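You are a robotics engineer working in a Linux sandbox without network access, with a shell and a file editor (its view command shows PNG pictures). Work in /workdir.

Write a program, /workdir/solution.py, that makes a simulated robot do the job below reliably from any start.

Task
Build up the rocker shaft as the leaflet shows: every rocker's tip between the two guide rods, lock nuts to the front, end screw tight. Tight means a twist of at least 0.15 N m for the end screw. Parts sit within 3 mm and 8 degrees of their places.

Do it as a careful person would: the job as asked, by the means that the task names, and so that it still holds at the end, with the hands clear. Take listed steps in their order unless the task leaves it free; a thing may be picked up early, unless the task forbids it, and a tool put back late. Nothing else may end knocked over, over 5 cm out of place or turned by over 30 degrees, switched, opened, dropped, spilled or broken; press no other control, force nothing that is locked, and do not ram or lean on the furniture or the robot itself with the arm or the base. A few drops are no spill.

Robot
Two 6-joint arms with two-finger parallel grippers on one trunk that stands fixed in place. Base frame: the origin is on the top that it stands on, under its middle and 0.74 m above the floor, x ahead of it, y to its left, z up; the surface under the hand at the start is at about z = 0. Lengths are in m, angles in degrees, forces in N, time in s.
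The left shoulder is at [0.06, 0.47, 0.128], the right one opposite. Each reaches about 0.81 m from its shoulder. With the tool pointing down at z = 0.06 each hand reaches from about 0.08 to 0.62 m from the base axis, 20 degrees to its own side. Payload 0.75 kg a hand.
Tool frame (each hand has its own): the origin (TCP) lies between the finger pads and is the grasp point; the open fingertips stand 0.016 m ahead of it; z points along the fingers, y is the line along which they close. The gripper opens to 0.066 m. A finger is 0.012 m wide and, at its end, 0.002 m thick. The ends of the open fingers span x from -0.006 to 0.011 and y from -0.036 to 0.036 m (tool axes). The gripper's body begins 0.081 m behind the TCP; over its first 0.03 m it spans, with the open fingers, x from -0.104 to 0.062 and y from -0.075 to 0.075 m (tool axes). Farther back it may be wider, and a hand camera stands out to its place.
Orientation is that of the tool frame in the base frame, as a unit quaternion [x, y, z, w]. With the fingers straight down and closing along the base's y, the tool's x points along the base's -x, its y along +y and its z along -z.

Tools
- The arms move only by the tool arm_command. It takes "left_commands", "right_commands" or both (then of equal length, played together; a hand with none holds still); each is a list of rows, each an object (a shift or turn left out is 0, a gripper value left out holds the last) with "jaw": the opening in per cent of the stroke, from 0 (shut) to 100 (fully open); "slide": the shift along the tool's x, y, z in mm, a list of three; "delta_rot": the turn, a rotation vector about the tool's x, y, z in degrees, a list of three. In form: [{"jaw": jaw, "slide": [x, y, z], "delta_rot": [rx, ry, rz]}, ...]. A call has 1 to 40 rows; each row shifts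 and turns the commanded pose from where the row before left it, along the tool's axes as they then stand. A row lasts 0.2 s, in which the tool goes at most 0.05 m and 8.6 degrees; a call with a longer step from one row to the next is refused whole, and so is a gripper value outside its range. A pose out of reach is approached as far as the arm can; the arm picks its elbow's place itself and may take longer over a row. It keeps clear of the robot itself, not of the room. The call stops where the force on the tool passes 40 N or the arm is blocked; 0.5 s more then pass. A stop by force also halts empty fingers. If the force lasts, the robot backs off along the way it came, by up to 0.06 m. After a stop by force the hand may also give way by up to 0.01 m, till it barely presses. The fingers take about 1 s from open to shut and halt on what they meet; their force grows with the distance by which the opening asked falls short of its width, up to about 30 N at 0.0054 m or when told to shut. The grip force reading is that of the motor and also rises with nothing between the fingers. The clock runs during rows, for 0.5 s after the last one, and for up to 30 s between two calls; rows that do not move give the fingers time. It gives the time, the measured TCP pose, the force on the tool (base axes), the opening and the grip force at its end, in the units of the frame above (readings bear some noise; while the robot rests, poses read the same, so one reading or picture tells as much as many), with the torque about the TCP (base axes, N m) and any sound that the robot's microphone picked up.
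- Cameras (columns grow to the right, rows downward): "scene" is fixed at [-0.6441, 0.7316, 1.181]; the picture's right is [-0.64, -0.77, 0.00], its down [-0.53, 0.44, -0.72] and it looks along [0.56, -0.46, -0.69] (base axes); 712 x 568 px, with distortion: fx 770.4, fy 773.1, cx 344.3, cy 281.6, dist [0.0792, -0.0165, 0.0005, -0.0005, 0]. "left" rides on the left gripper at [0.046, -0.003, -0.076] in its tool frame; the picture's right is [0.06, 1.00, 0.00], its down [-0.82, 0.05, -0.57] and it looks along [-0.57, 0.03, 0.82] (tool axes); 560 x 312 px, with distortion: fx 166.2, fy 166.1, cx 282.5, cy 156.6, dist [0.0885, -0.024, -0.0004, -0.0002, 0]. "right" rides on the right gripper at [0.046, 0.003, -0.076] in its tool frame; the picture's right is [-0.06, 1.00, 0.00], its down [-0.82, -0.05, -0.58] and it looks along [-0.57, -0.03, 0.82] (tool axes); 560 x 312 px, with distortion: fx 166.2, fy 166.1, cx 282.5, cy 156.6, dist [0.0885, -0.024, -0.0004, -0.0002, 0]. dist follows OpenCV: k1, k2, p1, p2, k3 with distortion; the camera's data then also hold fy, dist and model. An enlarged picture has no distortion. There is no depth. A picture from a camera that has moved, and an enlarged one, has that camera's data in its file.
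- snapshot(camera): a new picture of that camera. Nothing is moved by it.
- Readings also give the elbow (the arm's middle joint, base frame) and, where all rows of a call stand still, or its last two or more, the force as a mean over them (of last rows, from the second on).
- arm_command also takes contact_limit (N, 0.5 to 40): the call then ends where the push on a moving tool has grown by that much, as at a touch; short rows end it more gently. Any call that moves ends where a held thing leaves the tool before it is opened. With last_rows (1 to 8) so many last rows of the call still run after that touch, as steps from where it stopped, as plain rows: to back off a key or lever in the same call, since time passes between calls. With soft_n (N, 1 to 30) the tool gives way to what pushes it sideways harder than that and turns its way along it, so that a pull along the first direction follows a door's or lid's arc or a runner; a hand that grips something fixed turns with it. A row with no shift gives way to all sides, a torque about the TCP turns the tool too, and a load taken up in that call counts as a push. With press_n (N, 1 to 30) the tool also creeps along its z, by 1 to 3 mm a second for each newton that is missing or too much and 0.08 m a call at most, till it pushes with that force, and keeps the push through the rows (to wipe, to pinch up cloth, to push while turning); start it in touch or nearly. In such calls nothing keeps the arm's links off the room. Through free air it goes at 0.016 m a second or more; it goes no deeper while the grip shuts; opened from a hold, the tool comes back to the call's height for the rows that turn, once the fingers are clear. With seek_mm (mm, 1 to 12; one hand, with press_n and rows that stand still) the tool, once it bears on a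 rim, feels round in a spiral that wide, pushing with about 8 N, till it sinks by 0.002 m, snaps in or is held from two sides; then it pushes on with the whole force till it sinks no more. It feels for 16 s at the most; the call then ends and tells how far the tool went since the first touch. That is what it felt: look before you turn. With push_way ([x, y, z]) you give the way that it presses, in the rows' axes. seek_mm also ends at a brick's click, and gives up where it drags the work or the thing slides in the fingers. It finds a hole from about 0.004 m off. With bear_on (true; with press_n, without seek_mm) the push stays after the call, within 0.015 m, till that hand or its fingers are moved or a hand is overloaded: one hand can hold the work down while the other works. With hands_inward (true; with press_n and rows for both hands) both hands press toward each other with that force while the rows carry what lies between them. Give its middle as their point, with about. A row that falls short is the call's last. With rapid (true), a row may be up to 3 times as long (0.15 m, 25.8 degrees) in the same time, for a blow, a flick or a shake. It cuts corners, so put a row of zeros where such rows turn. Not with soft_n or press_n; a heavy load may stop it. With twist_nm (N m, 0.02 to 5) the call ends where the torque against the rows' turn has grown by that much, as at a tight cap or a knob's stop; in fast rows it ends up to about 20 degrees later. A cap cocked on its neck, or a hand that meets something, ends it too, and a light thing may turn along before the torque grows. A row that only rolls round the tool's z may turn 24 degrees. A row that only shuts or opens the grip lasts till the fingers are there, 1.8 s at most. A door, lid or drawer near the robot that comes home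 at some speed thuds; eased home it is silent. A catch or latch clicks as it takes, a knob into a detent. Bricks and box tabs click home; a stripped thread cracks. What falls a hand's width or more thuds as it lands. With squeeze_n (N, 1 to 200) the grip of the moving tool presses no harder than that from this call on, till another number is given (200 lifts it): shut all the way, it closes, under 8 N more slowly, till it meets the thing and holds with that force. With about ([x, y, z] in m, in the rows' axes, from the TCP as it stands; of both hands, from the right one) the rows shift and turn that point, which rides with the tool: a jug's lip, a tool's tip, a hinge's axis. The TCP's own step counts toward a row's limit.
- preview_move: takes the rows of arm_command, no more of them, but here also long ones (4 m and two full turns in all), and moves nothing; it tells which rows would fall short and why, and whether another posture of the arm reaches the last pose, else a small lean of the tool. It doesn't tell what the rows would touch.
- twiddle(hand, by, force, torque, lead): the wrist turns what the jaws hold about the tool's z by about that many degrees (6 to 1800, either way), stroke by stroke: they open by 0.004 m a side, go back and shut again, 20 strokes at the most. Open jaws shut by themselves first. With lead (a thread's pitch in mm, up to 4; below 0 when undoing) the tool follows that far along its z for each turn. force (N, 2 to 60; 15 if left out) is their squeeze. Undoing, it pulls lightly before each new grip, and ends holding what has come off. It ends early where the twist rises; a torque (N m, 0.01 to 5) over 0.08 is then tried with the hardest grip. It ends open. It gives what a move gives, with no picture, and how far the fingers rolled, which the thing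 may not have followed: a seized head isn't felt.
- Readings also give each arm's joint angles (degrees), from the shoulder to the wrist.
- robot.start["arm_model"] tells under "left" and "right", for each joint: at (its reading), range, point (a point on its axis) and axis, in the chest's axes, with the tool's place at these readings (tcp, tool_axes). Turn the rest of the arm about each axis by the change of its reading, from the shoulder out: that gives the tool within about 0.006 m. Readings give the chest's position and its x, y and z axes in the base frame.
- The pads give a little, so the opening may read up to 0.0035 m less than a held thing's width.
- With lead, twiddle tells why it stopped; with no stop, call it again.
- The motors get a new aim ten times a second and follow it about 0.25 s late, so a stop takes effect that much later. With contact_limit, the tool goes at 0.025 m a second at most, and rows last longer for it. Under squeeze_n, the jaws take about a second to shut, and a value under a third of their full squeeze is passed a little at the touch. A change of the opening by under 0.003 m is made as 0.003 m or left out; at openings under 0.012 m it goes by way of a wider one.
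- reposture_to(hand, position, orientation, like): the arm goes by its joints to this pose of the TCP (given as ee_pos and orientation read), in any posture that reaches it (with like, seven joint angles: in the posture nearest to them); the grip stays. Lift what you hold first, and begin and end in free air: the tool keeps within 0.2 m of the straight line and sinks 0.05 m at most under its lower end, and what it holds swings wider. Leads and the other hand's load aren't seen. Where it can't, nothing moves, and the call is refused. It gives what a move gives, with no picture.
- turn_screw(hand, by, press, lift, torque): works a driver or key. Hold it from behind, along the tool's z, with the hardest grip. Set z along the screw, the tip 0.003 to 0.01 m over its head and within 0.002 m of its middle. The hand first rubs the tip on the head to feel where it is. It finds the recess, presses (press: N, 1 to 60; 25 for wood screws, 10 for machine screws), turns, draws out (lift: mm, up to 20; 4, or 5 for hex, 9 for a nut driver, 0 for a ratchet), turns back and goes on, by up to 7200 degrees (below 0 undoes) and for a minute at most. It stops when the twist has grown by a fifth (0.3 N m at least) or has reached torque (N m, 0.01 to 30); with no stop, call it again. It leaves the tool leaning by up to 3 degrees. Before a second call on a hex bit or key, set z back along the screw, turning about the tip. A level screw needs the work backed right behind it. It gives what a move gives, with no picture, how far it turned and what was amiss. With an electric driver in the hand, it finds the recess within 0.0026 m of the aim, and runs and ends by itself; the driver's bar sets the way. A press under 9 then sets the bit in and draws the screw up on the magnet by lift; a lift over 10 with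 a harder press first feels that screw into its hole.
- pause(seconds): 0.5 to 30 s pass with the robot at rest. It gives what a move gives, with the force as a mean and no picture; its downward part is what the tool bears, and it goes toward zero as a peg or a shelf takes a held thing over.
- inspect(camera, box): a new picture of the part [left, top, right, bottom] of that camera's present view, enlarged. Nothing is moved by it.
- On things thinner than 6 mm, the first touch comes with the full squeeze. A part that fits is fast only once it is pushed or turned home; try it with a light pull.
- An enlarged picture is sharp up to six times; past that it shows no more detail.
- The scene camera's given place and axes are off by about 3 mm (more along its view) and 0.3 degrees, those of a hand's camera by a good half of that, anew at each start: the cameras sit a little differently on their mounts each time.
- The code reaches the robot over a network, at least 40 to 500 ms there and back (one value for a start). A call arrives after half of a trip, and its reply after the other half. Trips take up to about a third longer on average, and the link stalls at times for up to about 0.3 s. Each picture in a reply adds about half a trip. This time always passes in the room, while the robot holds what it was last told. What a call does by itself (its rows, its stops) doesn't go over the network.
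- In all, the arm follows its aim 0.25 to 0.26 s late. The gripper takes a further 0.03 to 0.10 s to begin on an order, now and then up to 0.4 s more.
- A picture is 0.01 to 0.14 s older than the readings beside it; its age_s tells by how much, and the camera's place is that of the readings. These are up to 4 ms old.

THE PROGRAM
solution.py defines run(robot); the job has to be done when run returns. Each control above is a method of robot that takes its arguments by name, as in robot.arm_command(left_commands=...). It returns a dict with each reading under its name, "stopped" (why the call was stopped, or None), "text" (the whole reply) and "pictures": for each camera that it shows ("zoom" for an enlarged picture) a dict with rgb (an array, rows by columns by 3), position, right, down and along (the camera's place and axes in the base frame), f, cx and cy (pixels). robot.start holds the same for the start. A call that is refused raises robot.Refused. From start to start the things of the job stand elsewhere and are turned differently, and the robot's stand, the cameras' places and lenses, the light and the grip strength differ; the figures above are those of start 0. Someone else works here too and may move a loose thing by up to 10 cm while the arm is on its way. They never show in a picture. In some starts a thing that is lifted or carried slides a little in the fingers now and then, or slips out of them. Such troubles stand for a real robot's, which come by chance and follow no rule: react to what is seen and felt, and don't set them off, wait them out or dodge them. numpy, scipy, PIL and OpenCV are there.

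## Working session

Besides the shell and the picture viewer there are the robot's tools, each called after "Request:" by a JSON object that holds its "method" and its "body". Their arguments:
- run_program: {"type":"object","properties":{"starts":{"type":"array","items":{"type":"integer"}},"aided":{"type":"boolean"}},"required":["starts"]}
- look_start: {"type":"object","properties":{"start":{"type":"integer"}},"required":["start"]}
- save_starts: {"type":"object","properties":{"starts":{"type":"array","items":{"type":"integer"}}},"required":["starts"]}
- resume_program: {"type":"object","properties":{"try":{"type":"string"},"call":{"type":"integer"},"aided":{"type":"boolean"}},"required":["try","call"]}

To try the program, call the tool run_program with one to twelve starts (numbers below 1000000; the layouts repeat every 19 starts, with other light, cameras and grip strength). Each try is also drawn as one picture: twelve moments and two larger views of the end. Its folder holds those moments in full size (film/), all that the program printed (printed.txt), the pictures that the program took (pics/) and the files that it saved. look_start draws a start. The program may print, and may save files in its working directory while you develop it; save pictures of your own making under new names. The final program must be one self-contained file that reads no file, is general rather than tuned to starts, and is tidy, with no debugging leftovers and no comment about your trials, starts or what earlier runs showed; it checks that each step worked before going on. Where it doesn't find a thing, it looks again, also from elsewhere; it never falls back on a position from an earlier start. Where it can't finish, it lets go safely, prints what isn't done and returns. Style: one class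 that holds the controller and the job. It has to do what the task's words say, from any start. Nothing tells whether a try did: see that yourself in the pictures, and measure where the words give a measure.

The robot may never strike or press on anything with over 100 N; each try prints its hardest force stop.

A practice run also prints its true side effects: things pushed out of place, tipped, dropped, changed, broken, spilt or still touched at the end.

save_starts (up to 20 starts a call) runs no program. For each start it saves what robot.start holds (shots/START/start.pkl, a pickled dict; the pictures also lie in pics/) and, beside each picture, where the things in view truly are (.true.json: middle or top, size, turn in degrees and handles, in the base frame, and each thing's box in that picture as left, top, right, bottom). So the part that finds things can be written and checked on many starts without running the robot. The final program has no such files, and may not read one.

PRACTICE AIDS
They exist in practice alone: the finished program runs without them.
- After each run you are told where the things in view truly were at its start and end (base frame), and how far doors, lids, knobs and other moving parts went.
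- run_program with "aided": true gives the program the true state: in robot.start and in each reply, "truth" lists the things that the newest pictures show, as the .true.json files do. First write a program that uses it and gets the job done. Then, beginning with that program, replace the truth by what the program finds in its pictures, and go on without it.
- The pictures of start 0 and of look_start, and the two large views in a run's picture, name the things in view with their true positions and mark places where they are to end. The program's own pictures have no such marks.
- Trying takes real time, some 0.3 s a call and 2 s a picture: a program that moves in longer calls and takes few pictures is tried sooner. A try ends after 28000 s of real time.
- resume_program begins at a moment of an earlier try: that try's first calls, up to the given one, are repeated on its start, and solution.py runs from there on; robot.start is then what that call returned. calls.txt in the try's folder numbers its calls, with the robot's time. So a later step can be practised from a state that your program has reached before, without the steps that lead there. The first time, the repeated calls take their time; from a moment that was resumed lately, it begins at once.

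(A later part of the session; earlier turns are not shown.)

```bash
cd /workdir/dev; cat src/c_find.py
```

```text
    # Finding things.

    def track(self, view, bodies=None):
        """Finds known bodies again and corrects the model; gives those found and those gone."""
        camera_twists = self.twists(self.camera, view.hand)
        matched, gone = [], []
        for body in self.loose(*ORDER, 'block') + [self.jig] if bodies is None else bodies:
            edges = self.edges(view, body)
            if edges.share < (0.6 if bodies is None and not body.mounted else 0.02) or len(edges.points) < 15:
                continue
            if body.hand:
                self.allow_slip(body)
            motion = self.body_twists(body) - camera_twists
            shift = motion[:3] + np.cross(motion[3:].T, edges.points.mean(0)).T
            sigma = np.sqrt(np.linalg.eigvalsh(shift @ self.covariance @ shift.T)[-1])
            angles = (0,) if body.kind in ROUND + ('jig', 'key') else (0, -4, 4, -8, 8)
            score, pixels = self.match(view, edges, min(1.5 + 3 * sigma, 20) / edges.pixel, angles)
            if not body.mounted and score < 0.8:
                shifted = self.match(view, edges, min(8 + 3 * sigma, 20) / edges.pixel, angles)
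                if shifted[0] > max(score + 0.1, PLAIN_MATCH):
                    score, pixels = shifted
                    self.doubt(body, IN_HAND if body.hand else ON_TABLE)
            if score < PLAIN_MATCH:
                gone.append(body)
            else:
                matched.append((body, edges, pixels))
        found = [body for body, _, _ in matched]
        if found:
            self.fit(view, found, matched)
        return found, gone

    def round_spots(self, view):
        """Pixels with a rim or a ring of a part's size round them, on the table."""
        corners = self.on_level(view, view.size * [[0, 0], [1, 0], [0, 1], [1, 1]], 14)[:, :2]
        low, high = np.maximum(corners.min(0), TABLE[0]), np.minimum(corners.max(0), TABLE[1])
        if (high - low < 40).any():
            return []
        x, y = np.meshgrid(np.arange(low[0], high[0]), np.arange(low[1], high[1]))
        pixels = self.project(view, np.dstack([x, y, np.full(x.shape, 14.)]))
        field = edge_field(sample(view.smooth, pixels), 1)
        cells = np.dstack([x, y]) - low
        score = np.max([np.mean([edge_strength(field, cells + radius * normal, normal)
                                 for normal in circle(1, corners=16)], 0) for radius in (9.7, 13.5)], 0)
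        score *= ((pixels > 8) & (pixels < view.size - 8)).all(2)
        peaks = (score == cv2.dilate(score, np.ones((21, 21)))) & (score > 0.5)
        eye = self.camera(view.hand)[0]
        peaks &= np.hypot(x - eye[0], y - eye[1]) < 1.3 * eye[2]
        return pixels[peaks][np.argsort(-score[peaks])[:20]]

    def kinds_by_colour(self, view, pixel):
        """What the part round this pixel can be, by the colour of its top."""
        def ring(radius):
            return sample(view.rgb, self.project(view, level(circle(radius), 0) + self.on_level(view, pixel, 14)))

        table = np.median(np.r_[ring(32), ring(42)], 0)
        light, red, yellow = colour_of(np.median(ring(11.8), 0), table)
        if red > 0.3 and red > yellow + 0.15:
            return ['exhaust']
        if yellow > 0.33:
            return ['intake'] if np.mean(colour_of(ring(24), table)[2] > 0.3) > 0.06 else ['collar']
        if light < -0.3:
            return ['sleeve']
        return ['pedestal', 'cap'] if red + yellow > 0.07 else []

    def best_pose(self, view, kind, pixel):
        """The best match for a part of this kind with the middle of its top near the pixel."""
        best = Record(score=0.)
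        place = self.on_level(view, pixel, SHAPES[kind].height) * [1, 1, 0]
        for yaw in (0,) if kind in ROUND else range(0, 360, 12):
            body = self.new_body(kind, place, yaw)
            edges = self.edges(view, body, spacing=max(4, view.focal / np.linalg.norm(place - self.camera(view.hand)[0]) * 3))
            if edges.share > 0.65:
                score, pixels = self.match(view, edges, 6 / edges.pixel, (0,) if kind in ROUND else (-4, 0, 4))
                if score > best.score:
                    best = Record(score=score, body=body, edges=edges, pixels=pixels)
        return best

    def detect(self, view):
        """Takes the parts that are new in this picture into the model.

        A part that was first seen half hidden may have been mistaken, so a full view overrules that.
        """
        for pixel in self.round_spots(view):
            spot, kinds = self.on_level(view, pixel, 14), self.kinds_by_colour(view, pixel)
            known = next((part for part in self.loose() if np.linalg.norm((part.p - spot)[:2]) < 12), None)
            if known and known.kind in kinds and self.agreement(view, known) > 0.85:
                continue
            everything, best = self.bodies, Record(score=0.)
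            self.forget(known)
            if self.visible(view, spot[None] + 8 * UP)[0] and self.distance(spot[None], self.bodies)[0] > 7:
                best = max([best] + [self.best_pose(view, kind, pixel) for kind in kinds], key=lambda option: option.score)
            if best.score > SURE_MATCH and (not known or self.overrules(view, best, known)):
                self.keep(best.body)
                self.fit(view, [best.body], [(best.body, best.edges, best.pixels)])
            else:
                self.bodies = everything

    def overrules(self, view, option, known):
        if option.edges.share < 0.92:
            return False
        if option.body.kind not in self.kinds_like(known):
            return True
        edges = self.edges(view, known)
        return option.score > self.match(view, edges, 3 / edges.pixel, (-2, 0, 2))[0] + 0.08

    @staticmethod
    def kinds_like(part):
        return ('pedestal', 'cap') if part.kind in ('pedestal', 'cap') else (part.kind,)

    def update(self, view):
        """Brings the model up to date with a picture of the table."""
        for body in self.track(view)[1]:
            if not body.mounted:
                self.lose(body)
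        if not self.the('block'):
            self.detect_block(view)
        self.detect(view)

    def lose(self, body):
        """Drops a body that is not where it was from the model, with whatever stood in it."""
        self.lost_at = self.pose(body)[0] * [1, 1, 0]
        for gone in [body] + (self.loose('screw', 'key') if body.kind == 'block' else []):
            self.forget(gone)

    def wood_in(self, view):
        """The middle of a wooden top in the picture, or None."""
        light, red, yellow = colour_of(view.rgb, np.median(view.rgb, (0, 1)))
        wood = (light > -0.1) & (red > 0.12) & (red < 0.55) & (yellow > 0.22) & (yellow < 0.7)
        width = int(45 * view.focal / (self.camera(view.hand)[0][2] - 36))
        broad = cv2.blur(wood.astype(np.float32), (width, width), borderType=cv2.BORDER_CONSTANT) > 0.72
        return self.on_level(view, np.argwhere(broad).mean(0)[::-1], 36) if broad.any() else None

    def detect_block(self, view):
        """Takes the block into the model, and with it the screw and the key unless they are in use."""
        middle = self.wood_in(view)
        if middle is None or (middle[:2] < TABLE[0]).any() or (middle[:2] > TABLE[1]).any():
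            return
        view = self.look_at(view.hand, middle, 120)
        best = Record(score=0.)
        for yaw in range(0, 180, 6):
            block = self.new_body('block', middle * [1, 1, 0] - turn(2, yaw) @ SCREW_IN_BLOCK * [0.5, 0.5, 0], yaw)
            edges = self.edges(view, block, spacing=8)
            score, pixels = self.match(view, edges, 35 / edges.pixel, (-2, 0, 2))
            if edges.share > 0.6 and score > best.score:
                best = Record(score=score, body=block, edges=edges, pixels=pixels)
        if best.score < PLAIN_MATCH:
            return
        block = best.body
        self.keep(block)
        self.fit(view, [block], [(block, best.edges, best.pixels)])
        green = np.argwhere(colour_of(view.rgb, np.median(view.rgb, (0, 1)))[1] < -0.3)[:, ::-1]
        if not self.the('key') and len(green) < 50:
            self.forget(block)
            return
        if self.the('key'):
            turned_round = block.R[:, 1] @ self.key_home[:, 1] < 0
        else:
            turned_round = (self.on_level(view, np.median(green, 0), 85) - block.p) @ block.R[:, 1] < -35
        if turned_round:
            block.p, block.R = block.p + block.R @ SCREW_IN_BLOCK * [1, 1, 0], block.R @ turn(2, 180)
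            self.doubt(block, ON_TABLE)
        self.key_home = block.R
        for kind, place in (('screw', SCREW_IN_BLOCK), ('key', KEY_IN_BLOCK)):
            if not self.the(kind):
                self.keep(self.new_body(kind, block.p + block.R @ place, yaw_of(block.R)), 6)

    def find_shaft_top(self, view):
        """A stand-in for the jig with its shaft's top where the picture has it, or None."""
        eye, _ = self.camera(view.hand)
        pixel = (eye[2] - SHAFT_TOP) / view.focal
        normals = np.r_[circle(1), circle(1, corners=16)]
        rings = Record(pixels=view.size / 2 + np.r_[circle(9), circle(4, corners=16)] / pixel, normals=normals, pixel=pixel)
        score, pixels = self.match(view, rings, view.size[0] / 2, scales=np.geomspace(0.8, 1.3, 9))
        scale = pixels.std(0).mean() / rings.pixels.std(0).mean()
        top = eye + (self.on_level(view, pixels.mean(0), SHAFT_TOP) - eye) / scale
        return self.new_body('jig', top - SHAFT_TOP * UP) if score > SURE_MATCH else None

    def fit_jig(self, view, stand_in):
        """Matches the jig's head and its foot apart, since the camera's tilt is not known yet."""
        def match(jig, heights, radius):
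            edges = self.edges(view, stand_in, heights=heights)
            return jig, edges, self.match(view, edges, radius / edges.pixel, range(-6, 7, 3), (0.96, 1, 1.04))[1]

        yaws = [yaw_of(self.jig.R)] if self.jig else [a + b for a in (0, 15, -15, 30, -30, 45) for b in (0, 180, 90, 270)]
        for yaw in yaws:
            memory, stand_in.R = self.remember(), turn(2, yaw)
            jig = self.jig or self.new_body('jig', stand_in.p * [1, 1, 0], yaw)
            if jig is not self.jig:
                self.keep(jig, 30)
            self.fit(view, [jig], [match(jig, (215, 300), 2), match(jig, (-1, 15), 50)], reach=6)
            if self.agreement(view, jig) > 0.75:
                self.jig, jig.mounted = jig, True
                return True
            self.go_back_to(memory)
        return False

    def find_jig(self, hand):
        """Looks straight down on the shaft, which also gives the arm its first calibration."""
        spots = [(x, y, 0) for y in (15, -60, 90) for x in (220, 160, 285)]
        for spot in ([self.jig.p] * 2 if self.jig else []) + spots:
            for radius in (240, 135):
                q = self.pose_above(hand, np.array(spot, float) + 420 * UP)
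                if q is None:
                    break
                self.travel(hand, q)
                view = self.look_at(hand, np.array(spot, float), radius)
                stand_in = self.find_shaft_top(view)
                if stand_in is None:
                    break
                spot = stand_in.p
            else:
                if self.fit_jig(view, stand_in):
                    return
        raise self.Failed('the jig was not found')

    def pose_above(self, hand, eye):
        """Joint readings with the camera at the eye, looking down between the fingers."""
        for swing, lean in sorted(product(range(0, 50, 5), (33, 28, 38)), key=lambda way: way[0] + abs(way[1] - 33)):
            R = leaning(-SIDE[hand] * (90 + swing), lean)
            q = self.reach(hand, eye - R @ self.arms[hand].mount[0], R, 1)
            if q is not None:
                return q
        return None

    def find_leaflet(self):
        """Finds the leaflet's stand, which the arms have to keep clear of, in the scene camera's picture."""
        picture = self.robot.start['pictures']['scene']
        eye, axes = self.read_camera(picture)
        rgb = picture['rgb'].astype(np.float32)
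        rim, side = along_segments(np.stack([LEAFLET, np.roll(LEAFLET, -1, 0)], 1), np.ones(4), 0.1)
        onward = rim + (np.roll(LEAFLET, -1, 0) - LEAFLET)[side] / 100

        def pixels(points):
            local = (points - eye) @ axes
            flat = local[..., :2] / np.maximum(local[..., 2:], 1)
            flat *= 1 + picture['dist'][0] * np.sum(flat ** 2, -1, keepdims=True)
            return flat * picture['f'] + [picture['cx'], picture['cy']]

        def best_of(spots, yaw, field, gap):
            """An edge all round counts if it has paper inside, and more with the table before its foot."""
            R = turn(2, yaw)
            at, ahead, inside, before = (pixels(spots[:, None] + points @ R.T) for points in (
                rim, onward, rim + (LEAFLET.mean(0) - rim) * gap / 160, rim[side == 0] - [0, gap, 0]))
            normals = (ahead - at)[..., ::-1] * [-1, 1]
            edge = edge_strength(field, at, normals / np.linalg.norm(normals, axis=2, keepdims=True)) * sample(paper, inside)
            scores = edge.mean(1) + 0.5 * (edge[:, side == 0] * sample(table, before)).mean(1)
            scores *= (eye - spots) @ R @ np.cross(LEAFLET[1] - LEAFLET[0], LEAFLET[2] - LEAFLET[1]) > 0
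            return Record(score=scores.max(), p=spots[scores.argmax()], yaw=yaw)

        places = np.array(list(product(range(-400, 700, 20), range(-600, 601, 20), [0.])))
        background = np.median(sample(rgb, pixels(places[np.abs(places - [200, 0, 0]).max(1) < 250])), 0)
        light, red, yellow = colour_of(cv2.GaussianBlur(rgb, (0, 0), 1), background)
        paper, table = (np.pad(mask[1:-1, 1:-1], 1).astype(np.float32)
                        for mask in ((red + yellow > 0.12) & (light > -0.5), red + yellow < 0.12))
        coarse, fine = (edge_field(np.sqrt(rgb + 8), blur) for blur in (4, 1))
        guesses = sorted((best_of(places, yaw, coarse, 20) for yaw in range(0, 360, 6)), key=lambda guess: -guess.score)
        around = np.array(list(product(range(-36, 37, 3), range(-36, 37, 3), [0.])))
        best = max((best_of(guess.p + around, guess.yaw + more, fine, 8) for guess in guesses[:12] for more in range(-3, 4)),
                   key=lambda guess: guess.score)
        if best.score > 0.5:
            self.bodies.append(self.new_body('leaflet', best.p, best.yaw))

    def missing(self):
        """The kinds of things that the job still needs and the model doesn't have."""
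        wanted, known = ORDER + ['block', 'screw', 'key'], [body.kind for body in self.bodies]
        return [kind for kind in dict.fromkeys(wanted) if known.count(kind) < wanted.count(kind)]

    def look_over(self, hand, q):
        if q is not None:
            self.travel(hand, q, None if self.held(hand) else STROKE)
            for box in TILES:
                self.update(self.photograph(hand, box))

    def survey(self, x):
        """Both hands look the table over from high up, each from its own side."""
        for hand in SIDE:
            self.take_turn(hand)
            for y in (80, 220, 360):
                self.look_over(hand, self.reach(hand, np.array([x, SIDE[hand] * y, 330.]), leaning(-SIDE[hand] * 90, 22)))

    def search(self, what, found):
        """Looks round where a thing was lost, and then everywhere, till found() gives something."""
        spot, self.lost_at = self.lost_at, None
        for aside in () if spot is None else (70, -50):
            hand = 'left' if spot[1] > 0 else 'right'
            if self.missing():
                self.take_turn(hand)
                self.look_over(hand, self.pose_above(hand, spot + [0, SIDE[hand] * aside, 400]))
        for x in (*SURVEY_LINES, None):
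            result = found()
            if result:
                return result
            if x:
                self.survey(x)
        raise self.Failed(f'{what} was not found')
```

```bash
cd /workdir/dev; cat src/d_move.py
```

```text
    # Keeping clear.

    def distance(self, points, bodies):
        """A lower bound on each point's distance from these bodies."""
        nearest = np.full(len(points), 100.)
        for body in bodies:
            p, R = self.pose(body)
            local = (points - p) @ R
            for solid in body.form.solids:
                boxed = np.linalg.norm(np.maximum(np.maximum(solid.low - local, local - solid.high), 0), axis=1)
                close = boxed < nearest
                if close.any():
                    planar = (local[close] @ solid.planes[:, :3].T + solid.planes[:, 3]).max(1)
                    nearest[close] = np.minimum(nearest[close], np.where(boxed[close] > 0, np.maximum(planar, boxed[close]), planar))
        return nearest

    def clearance(self, hand, q, opening, ignore=(), beside=False):
        """How much more room than they need the hand, its load and the forearm have at this posture.

        beside: the other hand stays where it is now.
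        """
        p, R = self.tool(hand, q)
        finger = FINGER_POINTS + [0, opening / 2, 0]
        loads = [wire(solid, 12) @ body.R.T + body.p for body in self.bodies
                 if body.hand == hand and all(body is not other for other in ignore) for solid in body.form.solids]
        local = np.concatenate([finger, finger * [1, -1, 1], PALM_POINTS, *loads])
        needs = np.interp(local[:, 2], [-81, 0], [7, 2])
        wrist, (read_p, read_R, elbow) = p - R[:, 2] * WRIST_TO_TCP, forward(hand, q)
        links = np.r_[np.linspace(p - R[:, 2] * 130, wrist, 4), np.linspace(wrist, elbow, 10)]
        x, y, z = (read_p + local @ read_R.T - SHOULDER * [1, SIDE[hand], 0]).T
        guarded = np.maximum(np.hypot(x, y) - GUARD_RADIUS, z - GUARD_TOP)
        points, needs = np.r_[p + local @ R.T, links], np.r_[needs, np.full(len(links), 50.)]
        others = [body for body in self.bodies if body.hand != hand and all(body is not other for other in ignore)]
        room = self.distance(points, others + self.limbs(OTHER[hand]) * beside)
        return min((np.minimum(room, points[:, 2]) - needs).min(), guarded.min())

    def steps_between(self, hand, start, goal, shift, angle):
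        middle = (start + goal) / 2
        poses = [forward(hand, q) for q in (start, (start + middle) / 2, middle, (middle + goal) / 2, goal)]
        return int(np.ceil(4 * max(max(np.linalg.norm(b[0] - a[0]) / shift, np.linalg.norm(to_rotvec(b[1] @ a[1].T)) / angle, 0.01)
                                   for a, b in zip(poses, poses[1:]))))

    def route(self, hand, goal, opening):
        """Postures to pass through on a clear way to the goal."""
        start = self.joints(hand)
        ends = [(self.tool(hand, q)[0], self.clearance(hand, q, opening, beside=True) - 1) for q in (start, goal)]
        verdicts = {}

        def clear(a, b, margin):
            key = a.tobytes(), b.tobytes(), margin
            if key not in verdicts:
                postures = np.linspace(a, b, self.steps_between(hand, a, b, 18, 7) + 1)
                verdicts[key] = all(self.clearance(hand, q, opening, beside=True) > min(
                    margin, *(room + 0.15 * np.linalg.norm(self.tool(hand, q)[0] - p) for p, room in ends))
                    for q in postures[np.argsort(np.arange(len(postures)) % 4, kind='stable')])
            return verdicts[key]

        def raised(q):
            p, R = self.tool(hand, q)
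            options = [self.reach(hand, p + rise * UP + shift, R) for rise in (40, 100, 180, 260)
                       for shift in (0, -60 * R[:, 2], np.array([0, 50 * SIDE[hand], 0]))]
            return [q] + [option for option in options if option is not None]

        def length(way):
            return np.linalg.norm(np.diff(way, axis=0) * [8, 7, 6, 2, 3, 0.7], axis=1).sum()

        random = np.random.default_rng(0)
        high = np.clip((start + goal) / 2 * [1, 0, 0, 1, 0.5, 1] + [0, -10, 80, 0, 45, 0]
                       + random.normal(size=(12, 6)) * [12, 12, 15, 10, 15, 10], JOINT_MIN, JOINT_MAX)
        ways = [[start, a, *via, b, goal] for a, b in product(raised(start), raised(goal)) for via in [[]] + [[q] for q in high]]
        for margin, way in product((14, 7, 2, 0), sorted(ways, key=length)):
            if all(clear(a, b, margin) for a, b in zip(way, way[1:])):
                return [b for a, b in zip(way, way[1:]) if b is not a]
        raise self.Failed('no clear way for the arm')

    # Moving.

    def rows_for(self, hand, commands):
        """Rows count in steps of 0.1 mm and 0.01 degrees, so each makes up for the rounding before it."""
        (p, R), rows = self.arms[hand].aimed, []
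        for q in commands:
            goal, axes, _ = forward(hand, q)
            slide, spin = ((goal - p) @ R).round(1), to_rotvec(R.T @ axes).round(2)
            rows.append({'slide': slide.tolist(), 'delta_rot': spin.tolist()})
            p, R = p + R @ slide, R @ from_rotvec(spin)
        self.arms[hand].aimed = p, R
        return rows

    def lead(self, hand, q, direction):
        """How far its command is ahead of each joint that moves in that direction."""
        arm, load = self.arms[hand], gravity_load(hand, q)
        return SAG * load + arm.lag + direction * (PLAY + PLAY_BY_LOAD * np.abs(load) + arm.play)

    def anchor(self, hand):
        """Rows go on from the last command, so a command that isn't known is set anew."""
        q = self.joints(hand)
        self.arms[hand].command = q + self.lead(hand, q, 0)
        self.arms[hand].aimed = p, R = forward(hand, self.arms[hand].command)[:2]
        self.reply = self.robot.reposture_to(hand=hand, position=(p / 1000).tolist(), like=np.insert(q, 2, 0).tolist(),
                                             orientation=Rotation.from_matrix(R).as_quat().tolist())

    def send(self, hand, commands):
        """Plays joint commands, one a row; tells whether they ran to their end."""
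        arm = self.arms[hand]
        for first in range(0, len(commands), 40):
            batch = commands[first:first + 40]
            self.reply = self.robot.arm_command(**{hand + '_commands': self.rows_for(hand, batch)})
            arm.command = batch[-1]
            if self.reply['stopped'] or 'out of reach' in self.reply['text']:
                arm.command = None
                return False
        return True

    def glide(self, hand, way, speed=30., learn=True):
        """Moves through these postures at up to speed mm a row, allowing for friction and sag.

        A joint only follows once its command leads it by its dead band, so each leg begins by
        taking that up. Where the joints then come to rest corrects the model of both.
        """
        arm = self.arms[hand]
        if arm.command is None:
            self.anchor(hand)
        q, commands = self.joints(hand), [arm.command]
        for goal in way:
            direction = np.sign(goal - q) * (np.abs(goal - q) > 0.08)
            first, last = (np.where(direction, end + self.lead(hand, end, direction), commands[-1]) for end in (q, goal))
            count = self.steps_between(hand, q, goal, speed, 6)
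            shares = np.arange(1, count + 1) / count
            if count > 3:
                shares = np.r_[0.4 / count, shares[:-1], 1 - 0.4 / count, 1]
            commands += [np.minimum(first + (last - first) * share, JOINT_MAX + 0.5) for share in shares]
            q = goal
        done = self.send(hand, commands[1:] + commands[-1:])
        if done and learn:
            short = np.clip(q - self.joints(hand), -0.6, 0.6)
            arm.lag += 0.3 * np.abs(direction) * short
            arm.play += 0.15 * direction * short
        return done

    def travel(self, hand, goal, opening=None):
        if opening is not None and abs(opening - self.arms[hand].jaw) > 1:
            self.set_jaws(hand, opening)
        if goal is None:
            raise self.Failed('a place is out of reach')
        if not self.glide(hand, self.route(hand, goal, self.opening(hand))):
            raise self.Failed('the arm was stopped on its way')

    def pose_error(self, hand, aim, q=None):
        """From the tool's pose to the aim: the shift of the aim's point of the tool and the turn, weighted."""
        p, R = self.tool(hand, q)
        return np.r_[aim.p + aim.R @ aim.point - p - R @ aim.point, to_rotvec(aim.R @ R.T)] * aim.weights

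    def misfit(self, hand, aim):
        return np.linalg.norm(self.pose_error(hand, aim))

    def nudge(self, hand, aim, learn=True):
        """One short move toward an aim. Each joint that moves adds scatter, so only those that pay do."""
        q = self.joints(hand)
        error = self.pose_error(hand, aim, q)
        rates = np.array([error - self.pose_error(hand, aim, q + step) for step in 0.5 * np.eye(6)]).T / 0.5
        options = []
        for chosen in (list(c) for count in range(1, 7) for c in combinations(range(6), count)):
            step = np.zeros(6)
            step[chosen] = np.linalg.lstsq(rates[:, chosen], error, rcond=1e-3)[0]
            step = np.clip(q + step, JOINT_MIN - 0.2, JOINT_MAX + 0.2) - q
            scatter = np.sum((rates * STEP_SCATTER)[:, chosen] ** 2) + 0.01 * step @ step
            options.append((np.sum((error - rates @ step) ** 2) + 0.5 * scatter, step))
        if not self.glide(hand, [q + min(options, key=lambda option: option[0])[1]], 4, learn):
            raise self.Failed('the arm was stopped')

    def settle(self, hand, aim, tolerance, tries=6, learn=True):
        """Brings the tool to an aim close by."""
        for _ in range(tries):
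            if self.misfit(hand, aim) < tolerance:
                break
            self.nudge(hand, aim, learn)

    def slide(self, hand, aim, speed=10., learn=True):
        """Moves the tool to an aim along a straight line."""
        start = self.tool(hand)[0]
        count = int(np.linalg.norm(aim.p - start) / 45) + 1
        way = [self.reach(hand, start + (aim.p - start) * (k + 1) / count, aim.R, -0.8) for k in range(count)]
        if any(q is None for q in way):
            raise self.Failed('a place is out of reach')
        if not self.glide(hand, way, speed, learn):
            raise self.Failed('the arm was stopped')

    def shift(self, hand, by, speed=10.):
        p, R = self.tool(hand)
        self.slide(hand, aim_at(p + by, R), speed)

    def roll(self, hand, angle):
        """Turns the last joint alone, which leaves the tool's axis where it is."""
        arm = self.arms[hand]
        if arm.command is None:
            self.anchor(hand)
        goal = arm.command - [0, 0, 0, 0, 0, SIDE[hand] * angle]
        return self.send(hand, [*np.linspace(arm.command, goal, int(abs(angle) / 22) + 2)[1:], goal])

    def set_jaws(self, hand, opening, **options):
        self.arms[hand].jaw = opening = float(np.clip(opening, 0, STROKE))
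        self.reply = self.robot.arm_command(**{hand + '_commands': [{'jaw': 100 * opening / STROKE}]}, **options)

    def park(self, hand):
        self.travel(hand, self.reach(hand, np.array([220., SIDE[hand] * 360, 340]), leaning(-SIDE[hand] * 90, 22)))

    def take_turn(self, hand):
        """Gets the other arm out of this one's way."""
        other = OTHER[hand]
        p = self.tool(other)[0]
        if p[1] * SIDE[other] < 320 or p[2] < 300:
            self.park(other)
```

```bash
cd /workdir/dev; cat src/e_hand.py
```

```text
    # Planning.

    @staticmethod
    def grips(part, leans):
        """The tool's poses in the part's frame; away is the way out of a grip."""
        options = []
        for (point, heading, width, cost, *side_lean), lean in product(GRIPS[part.kind], leans):
            R, slant = leaning(heading, lean, *side_lean), np.sin(np.radians(lean))
            point = np.r_[point[:2], max(point[2], 2.4 + 3.7 * abs(slant))]
            options.append(Record(p=point - R @ (FINGERTIP - [3 * slant, 0, 0]), R=R, point=point, width=width,
                                  away=-R[:, 2] if part.kind == 'key' else UP,
                                  cost=cost + (abs(lean) - 30) ** 2 / 100 + 2 * (lean < 0)))
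        return options

    @staticmethod
    def hooks(part, tip, depth, leans):
        """Grips of no width that put a tip, given in tool axes, so deep into a part's bore."""
        return [Record(p=(part.form.height - depth) * UP - leaning(heading, lean) @ tip, R=leaning(heading, lean),
                       width=0, away=UP, cost=(lean / 25) ** 2 + 2 * (lean < 0))
                for heading, lean in product(range(0, 360, 10), leans)]

    def grip_on(self, part):
        """The grip on a held part as it truly is."""
        return Record(p=-part.p @ part.R, R=part.R.T, width=self.opening(part.hand),
                      away=-part.R[2] if part.kind == 'key' else UP)

    def posture(self, hand, grip, p, R, spare=1.5):
        """Joint readings for this grip on a part in the given pose, or None."""
        return self.reach(hand, p + R @ grip.p, R @ grip.R, spare)

    @staticmethod
    def strain(q):
        """A cost that grows as the wrist twists, the arm stretches and joints near their limits."""
        margins = np.minimum(q - JOINT_MIN, JOINT_MAX - q)
        return (q[3] / 45) ** 2 + (q[5] / 120) ** 2 + 3 * np.sum(np.maximum(1 - margins / [5, 10, 35, 10, 20, 15], 0) ** 2)

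    def access(self, hand, grip, part, p, R, slack=0.):
        """The widest opening with which the hand can come to a part in this pose and lift it, or None.

        With it comes a cost that grows as the hand's room gets scarce.
        """
        shifts = [R @ grip.away * way for way in (0, 20, HOVER)] + [(20 if part.mounted else HOVER) * UP]
        postures = [self.posture(hand, grip, p + shift, R, 1.2 - slack) for shift in shifts]
        if any(q is None for q in postures):
            return None
        for gap, cost in ((20, 0), (13, 1), (8, 5)) if grip.width else [(0, 0)]:
            opening = min(grip.width + gap, STROKE)
            if self.clearance(hand, postures[0], opening, [part]) > -slack:
                room = min(self.clearance(hand, q, opening, [part]) for q in postures[1:3])
                if room > -slack:
                    return Record(opening=opening, cost=cost + 0.6 * max(10 - room, 0))
        return None

    def plans(self, part, grips, place=None, hands=SIDE):
        """The ways in which a hand can take a part, where it is or at that place, the best first."""
        p, R = (place or part).p, (place or part).R
        plans, ready = [], []
        for hand, grip in product(hands, grips):
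            q = self.posture(hand, grip, p, R, 1.2)
            if q is not None:
                failed = sum(max(1 - np.linalg.norm(q - tried) / 40, 0) for tried in part.spurned)
                plans.append(Record(part=part, hand=hand, grip=grip, q=q,
                                    cost=grip.cost + self.strain(q) + 2 * (SIDE[hand] * p[1] < 0) + 8 * failed))
        for plan in sorted(plans, key=cost_of):
            while ready and ready[0].cost <= plan.cost:
                yield ready.pop(0)
            access = self.access(plan.hand, plan.grip, part, p, R)
            if access:
                plan.opening, plan.cost = access.opening, plan.cost + access.cost
                ready = sorted(ready + [plan], key=cost_of)
        yield from ready

    def on_shaft(self, z):
        return self.jig.p + z * UP

    def next_height(self):
        if ORDER[len(self.stack)] == 'cap':
            return CAP_SEAT
        return SEAT + sum(part.form.height for part in self.stack)

    def lift_aim(self, lift, z, back=0.):
        """The lifting hand's aim with its fingertips' upper corners at that height."""
        R = self.jig.R @ leaning(lift.skew - 90 * lift.side, np.interp(z, (SEAT, LIFT_TOP), lift.leans))
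        corner = self.on_shaft(z) + self.jig.R[:, 1] * lift.under - R[:, 2] * [1, 1, 0] * back / np.hypot(*R[:2, 2])
        return aim_at(corner - R @ TIP_CORNER, R, TIP_CORNER, CENTRED)

    def plan_lift(self, hand, kind):
        """How this hand can carry a part down the shaft on its fingertips, or None.

        From the free side the fingers fork round the shaft or reach under a rocker's tail.
        From between the rods they can only reach under a rocker's tip.
        """
        side = SIDE[hand] * np.sign(self.jig.R[1, 1])
        if kind not in ROCKERS and side < 0:
            return None
        under, opening = (0, 21) if kind not in ROCKERS else (20, 4) if side > 0 else (-31, 4)
        lifts = []
        for gap, skew, leans in product((18, 45), (0, 8, -8), product((44, 50, 56), (50, 56, 62))):
            lift = Record(hand=hand, side=side, under=under, opening=opening, skew=skew, leans=leans,
                          bottom=min(self.next_height() + gap, LIFT_TOP))
            places = [(LIFT_TOP, LIFT_BACK), *product(np.linspace(LIFT_TOP, lift.bottom, 7), [0]), (lift.bottom, LIFT_BACK)]
            postures = [self.reach_aim(hand, self.lift_aim(lift, *place), 1.5) for place in places]
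            if all(q is not None for q in postures) and np.abs(np.diff(postures, axis=0)).max() < 35:
                lifts.append((gap / 3 + abs(skew) / 4 + max(map(self.strain, postures)), lift, postures))
        return next((lift for _, lift, postures in sorted(lifts, key=lambda option: option[0])
                     if all(self.clearance(hand, q, opening + 3 * (not under)) > -0.5 for q in postures[::-1])), None)

    def can_thread(self, hand):
        """A part that would fall far down the shaft needs the other hand to carry it down."""
        return self.next_height() > THREADED - SHORT_FALL or self.lifts[OTHER[hand]] is not None

    def seat_on_shaft(self, hand, grip, part):
        """The turn, and the lowest height, at which this grip can bring a part onto the shaft."""
        if not self.can_thread(hand) or not 12 < np.degrees(np.arcsin(grip.R[2, 0])) < 46:
            return None
        if part.kind in ROUND:
            turns = [turn(2, -SIDE[hand] * (90 + swing) - yaw_of(grip.R)) for swing in (0, 15, -15, 30, 45, 60)]
        else:
            turns = [self.jig.R @ turn(2, -90)]
        for R in turns:
            if self.posture(hand, grip, self.on_shaft(SHAFT_TOP + HOVER), R) is not None:
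                for z in np.maximum(THREADED + np.array([0, 5, 10]), self.next_height()):
                    q = self.posture(hand, grip, self.on_shaft(z), R)
                    if q is not None and self.clearance(hand, q, grip.width + 8, [part, *self.stack[-1:]]) > 0:
                        return Record(R=R, z=z)
        return None

    def direct_plan(self, part, place=None):
        """A plan that takes a part straight onto the shaft, from where it is or from that place, or None."""
        return next((plan for plan in self.plans(part, self.grips(part, THREADING_LEANS), place)
                     if self.seat_on_shaft(plan.hand, plan.grip, part)), None)

    def free_places(self, hand, grip, part):
        """Places where this grip can put a part down, those handy for threading first."""
        spots = np.array(list(product(range(120, 480, 25), range(-350, 351, 25), [8.])))
        room = self.distance(spots, [body for body in self.bodies if body is not part])
        handy = self.jig.p * [0, 1, 0] + [290, SIDE[hand] * (170 if self.can_thread(hand) else -130), 0]
        places = []
        for p, yaw in product(spots[room > part.form.solids[0].size + 22] * [1, 1, 0], range(-180, 180, 30)):
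            R = self.jig.R @ turn(2, yaw - 90)
            q = self.posture(hand, grip, p, R, 4)
            if q is not None:
                awkward = (part.kind not in ROUND) * (yaw / 60) ** 2
                places.append(Record(p=p, R=R, cost=self.strain(q) + np.linalg.norm(p - handy) / 60 + awkward))
        for place in sorted(places, key=cost_of)[:80]:
            access = self.access(hand, grip, part, place.p, place.R)
            if access and access.cost < 2:
                place.opening = access.opening
                yield place

    def staging_place(self, hand, grip, part):
        """A free place where this grip can put a part down so that a better one can take it up."""
        for place in self.free_places(hand, grip, part):
            plan = self.direct_plan(part, place)
            if plan and plan.cost < 8:
                return place
        return None

    def choose(self, parts):
        """The best plan to take any of these parts, or None."""
        best = min(filter(None, map(self.direct_plan, parts)), key=cost_of, default=None)
        if best and best.cost < DETOUR:
            return best
        plans = [plan for part in parts for plan in islice(self.plans(part, self.grips(part, ALL_LEANS)), 4)]
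        for plan in sorted(plans, key=cost_of):
            if best and best.cost < plan.cost + DETOUR:
                break
            if any(self.free_places(plan.hand, plan.grip, plan.part)):
                return plan
        return best

    def raking_plan(self, part, hooks, hands=SIDE):
        """A plan to draw a part toward the middle of a hand's reach by one of these hooks, or None."""
        others = [body for body in self.bodies if body is not part and body.hand is None]
        ways = [length * turn(2, angle)[:, 0] for length in (40, 70, 100, 130) for angle in range(0, 360, 15)]
        for plan in islice(self.plans(part, hooks, hands=hands), 6):
            toward = np.array([260, SIDE[plan.hand] * 170, 0]) - part.p
            for plan.way in sorted(ways, key=lambda way: np.linalg.norm(toward - way)):
                spots = part.p + np.linspace(0, plan.way, 6)[1:]
                room = self.distance(np.r_[[part.p], spots] + 8 * UP, others)
                if (np.linalg.norm(toward - plan.way) < np.linalg.norm(toward) - 20
                        and room.min() >= min(part.form.solids[0].size + 8, room[0] - 1)
                        and all(self.access(plan.hand, plan.grip, part, p, part.R) for p in spots)):
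                    return plan
        return None

    def can_rake(self, part):
        return self.raking_plan(part, self.hooks(part, FINGERTIP, 4, ALL_LEANS))

    # Handling.

    @staticmethod
    def aim_for(part, p, R, point=np.zeros(3), weights=SQUARELY):
        """The aim that gives the held part this pose; point is the part's point that matters."""
        return aim_at(p - R @ part.R.T @ part.p, R @ part.R.T, part.p + part.R @ point, weights)

    def reach_aim(self, hand, aim, spare=0.):
        return self.reach(hand, aim.p, aim.R, spare)

    def sees(self, view, body, landmarks=()):
        return any(found is body for found in self.track(view, [body, *landmarks])[0])

    def close_up(self, hand, part):
        p, R = self.pose(part)
        return self.look_at(hand, p + R[:, 2] * part.form.height / 2, 30 + part.form.height / 3)

    def see_held(self, part, landmarks=()):
        """Measures how a part sits in the fingers."""
        if not self.sees(self.close_up(part.hand, part), part, landmarks):
            raise self.Failed(f'the {part.kind} is not where the hand took it')

    def approach(self, plan):
        """Brings a hand to its grip, after looking whether the part is still there and the hand still has room."""
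        hand, grip, part = plan.hand, plan.grip, plan.part
        support = [] if part.kind in ORDER else self.stack[-2:] if part.mounted else [self.the('block')]

        def aim(way):
            return aim_at(part.p + part.R @ (grip.p + way * grip.away), part.R @ grip.R)

        def look():
            if not (self.knows(part) and self.sees(self.close_up(hand, part), part, support)):
                if not part.mounted:
                    self.lose(support[0] if support else part)
                raise self.Failed(f'the {part.kind} is no longer where it was')

        part.spurned.append(plan.q)
        self.take_turn(hand)
        self.travel(hand, self.reach_aim(hand, aim(HOVER)), plan.opening)
        if not part.mounted:
            self.update(self.look_at(hand, part.p, 75))
        look()
        access = self.access(hand, grip, part, part.p, part.R, 1.2)
        if not access or access.opening < plan.opening or self.misfit(hand, aim(HOVER)) > 20:
            part.spurned.pop()
            raise self.Failed(f'the {part.kind} needs another grip')
        self.slide(hand, aim(14))
        look()
        self.settle(hand, aim(14), 1.5)
        self.slide(hand, aim(0.5), 6)
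        self.settle(hand, aim(0), 1.5, 5 if grip.width else 2, False)

    def pick(self, plan):
        hand, grip, part = plan.hand, plan.grip, plan.part
        self.approach(plan)
        self.set_jaws(hand, 0, squeeze_n=200)
        if not 0.6 * grip.width < self.opening(hand) < grip.width + 5:
            self.set_jaws(hand, plan.opening)
            self.shift(hand, part.R @ grip.away * HOVER)
            raise self.Failed(f'the fingers did not catch the {part.kind}')
        if part.kind in ROCKERS:                            # the jaws swing it round till its flanks lie against them
            skew = wrap(2 * yaw_of(grip.R)) / 2
            part.R = part.R @ turn(2, skew - np.clip(skew, -FLANK, FLANK))
        p, R = self.tool(hand)
        rise, part.mounted = 20 if part.mounted else HOVER, False
        part.came_from, part.spurned = Record(p=part.p, R=part.R, opening=plan.opening), []
        part.hand, part.p, part.R = hand, (part.p - p) @ R, R.T @ part.R
        part.p[1] -= (part.p + part.R @ grip.point)[1]
        self.doubt(part, IN_HAND)
        self.shift(hand, rise * UP, 10 if part.kind in ORDER else 5)
        self.see_held(part)

    def rake(self, part):
        """Draws a part that no grip reaches well nearer by its bore, with the shut fingertips or else with the key."""
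        def with_key(hand, grip):
            return self.raking_plan(part, self.hooks(part, -grip.p @ grip.R, 10, range(-60, -81, -5)), [hand])

        plan = self.can_rake(part)
        if not plan:
            key = self.needed('key')
            grips = [grip for grip in self.grips(key, (-45,)) if abs(grip.R[2, 1]) < 0.1]
            fetch = next((plan for plan in self.plans(key, grips) if with_key(plan.hand, plan.grip)), None)
            if fetch:
                self.pick(fetch)
                plan = with_key(key.hand, self.grip_on(key))
        if not plan:
            self.lose(part)
            raise self.Failed(f'the {part.kind} is out of reach')
        self.approach(plan)
        self.shift(plan.hand, plan.way, 4)
        self.shift(plan.hand, HOVER * UP)
        part.p = part.p + plan.way
        self.lose(part)

    def let_go(self, part, opening):
        hand = part.hand
        part.p, part.R = self.pose(part)
        part.hand = None
        self.set_jaws(hand, opening)

    def put_down(self, part):
        """Stands a held part on the table, where a good grip can take it up again if there is such a place."""
        hand, grip = part.hand, self.grip_on(part)
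        place = self.staging_place(hand, grip, part) or next(self.free_places(hand, grip, part), part.came_from)

        def aim(height):
            return self.aim_for(part, place.p + height * UP, place.R)

        self.travel(hand, self.reach_aim(hand, aim(HOVER)))
        self.track(self.close_up(hand, part), [part])
        self.slide(hand, aim(8))
        self.settle(hand, aim(6), 2)
        self.slide(hand, aim(-1.5), 4, False)
        self.let_go(part, place.opening)
        part.p, part.R = part.p * [1, 1, 0], turn(2, yaw_of(part.R))
        self.doubt(part, [3, 3] + ON_TABLE[2:])
        self.shift(hand, HOVER * UP)
        self.update(self.look_at(hand, part.p, 60))

    def align(self, part, R, height, tolerance):
        """Brings the held part to that height over the shaft, going by what the hand's camera shows."""
        for _ in range(4):
            self.see_held(part, [self.jig])
            aim = self.aim_for(part, self.on_shaft(SHAFT_TOP + height), R, weights=CENTRED)
            if self.misfit(part.hand, aim) < tolerance:
                return
            self.settle(part.hand, aim, 0.8 * tolerance, 3)

    def thread(self, part, seat):
        """Slides the held part onto the shaft as far as the hand can go."""
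        hand = part.hand

        def aim(z):
            return self.aim_for(part, self.on_shaft(z), seat.R)

        def height():
            return self.pose(part)[0][2]

        self.travel(hand, self.reach_aim(hand, aim(SHAFT_TOP + 22)))
        self.align(part, seat.R, 22, 4)
        self.slide(hand, aim(SHAFT_TOP + 6))
        self.align(part, seat.R, 6, 0.9)
        for _ in range(3):
            if height() > SHAFT_TOP - 2.5:
                self.nudge(hand, aim(SHAFT_TOP - 6), False)
        if height() > SHAFT_TOP - 2.5:
            raise self.Failed(f'the {part.kind} did not go onto the shaft')
        self.set_jaws(hand, 0, squeeze_n=LIGHT_GRIP)
        for _ in range(7):
            if height() > seat.z + 2.5:
                self.nudge(hand, aim(max(height() - 9, seat.z)), False)
        if height() > seat.z + 5:
            raise self.Failed(f'the {part.kind} stuck on the shaft')

    def reach_under(self, lift):
        """Brings the lifting hand's fingertips in under the part that the other hand holds."""
        hand = lift.hand
        self.travel(hand, self.reach_aim(hand, self.lift_aim(lift, LIFT_TOP, LIFT_BACK)), lift.opening)
        for back, tolerance in ((14, 1.2), (0, 1.5)):
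            self.sight_jig(lift, LIFT_TOP + 15)
            self.slide(hand, self.lift_aim(lift, LIFT_TOP, back), 6)
            self.settle(hand, self.lift_aim(lift, LIFT_TOP, back), tolerance, 3)

    def sight_jig(self, lift, z):
        self.track(self.look_at(lift.hand, self.on_shaft(z), 50), [self.jig])

    def carry_down(self, lift):
        """Lowers the lifting hand along the shaft and draws it out from under its load."""
        hand = lift.hand
        stops = np.linspace(LIFT_TOP, lift.bottom, int((LIFT_TOP - lift.bottom) / 55) + 2)
        for high, low in zip(stops, stops[1:]):
            if high < LIFT_TOP:
                self.sight_jig(lift, high)
            way = [self.reach_aim(hand, self.lift_aim(lift, z), -0.8) for z in np.linspace(high, low, 7)[1:]]
            if any(q is None for q in way) or not self.glide(hand, way, 12, False):
                break
        self.slide(hand, self.lift_aim(lift, self.tool(hand)[0][2] + (self.tool(hand)[1] @ TIP_CORNER)[2], LIFT_BACK), 6)

    def fetch(self, kind):
        """Gets a part of this kind into a hand; gives it and its seat on the shaft."""
        for _ in range(8):
            part = next(filter(None, map(self.held, SIDE)), None)
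            if part is None:
                parts = self.search(f'the next {kind}', lambda: self.loose(kind))
                plan = self.choose(parts)
                if plan and (plan.cost < AWKWARD or not self.can_rake(plan.part)):
                    self.pick(plan)
                else:
                    self.rake(plan.part if plan else max(parts, key=lambda part: part.p[0]))
            elif part.kind == 'key':
                self.put_key_back()
            else:
                seat = self.seat_on_shaft(part.hand, self.grip_on(part), part)
                if seat:
                    return part, seat
                self.put_down(part)
        raise self.Failed(f'no grip on the {kind} reaches the shaft')

    def mount(self, kind):
        """Puts the next part onto the shaft."""
        self.lifts = {hand: self.plan_lift(hand, kind) for hand in SIDE}
        part, seat = self.fetch(kind)
        hand = part.hand
        lift = self.next_height() <= THREADED - SHORT_FALL and self.lifts[OTHER[hand]]
        self.thread(part, seat)
        if lift:
            self.reach_under(lift)
        self.let_go(part, self.opening(hand) + 9)
        part.mounted, part.p, part.R = True, self.on_shaft(self.next_height()), seat.R
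        self.stack.append(part)
        self.shift(hand, (SHAFT_TOP + 45 - self.tool(hand)[0][2]) * UP)
        if lift:
            self.carry_down(lift)
        self.witness = lift.hand if lift else hand

    def check_seat(self):
        """Looks whether the last part has slid down to its seat, from elsewhere if need be."""
        part, hand = self.stack[-1], self.witness
        seat, R = part.p[2], part.R
        for heading in (None, 0, 25, -25):
            if heading is not None:
                hand = OTHER[hand]
                axes = leaning(heading - SIDE[hand] * 90, 50)
                self.take_turn(hand)
                self.travel(hand, self.reach(hand, self.on_shaft(seat + 35) - axes @ (FINGERTIP + 75 * UP), axes), STROKE)
            part.p, part.R = self.on_shaft(seat), R
            self.doubt(part, [0.2, 0.2, 2, 0.2, 0.2, 3])
            view = self.look_at(hand, part.p + part.form.height * UP, 50)
            seated = self.sees(view, part, [self.jig]) and abs(part.p[2] - seat) < 3
            part.p = self.on_shaft(seat)
            if seated:
                part.state = self.jig.state
                return
        raise self.Failed(f'the {part.kind} is not on its seat')
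```

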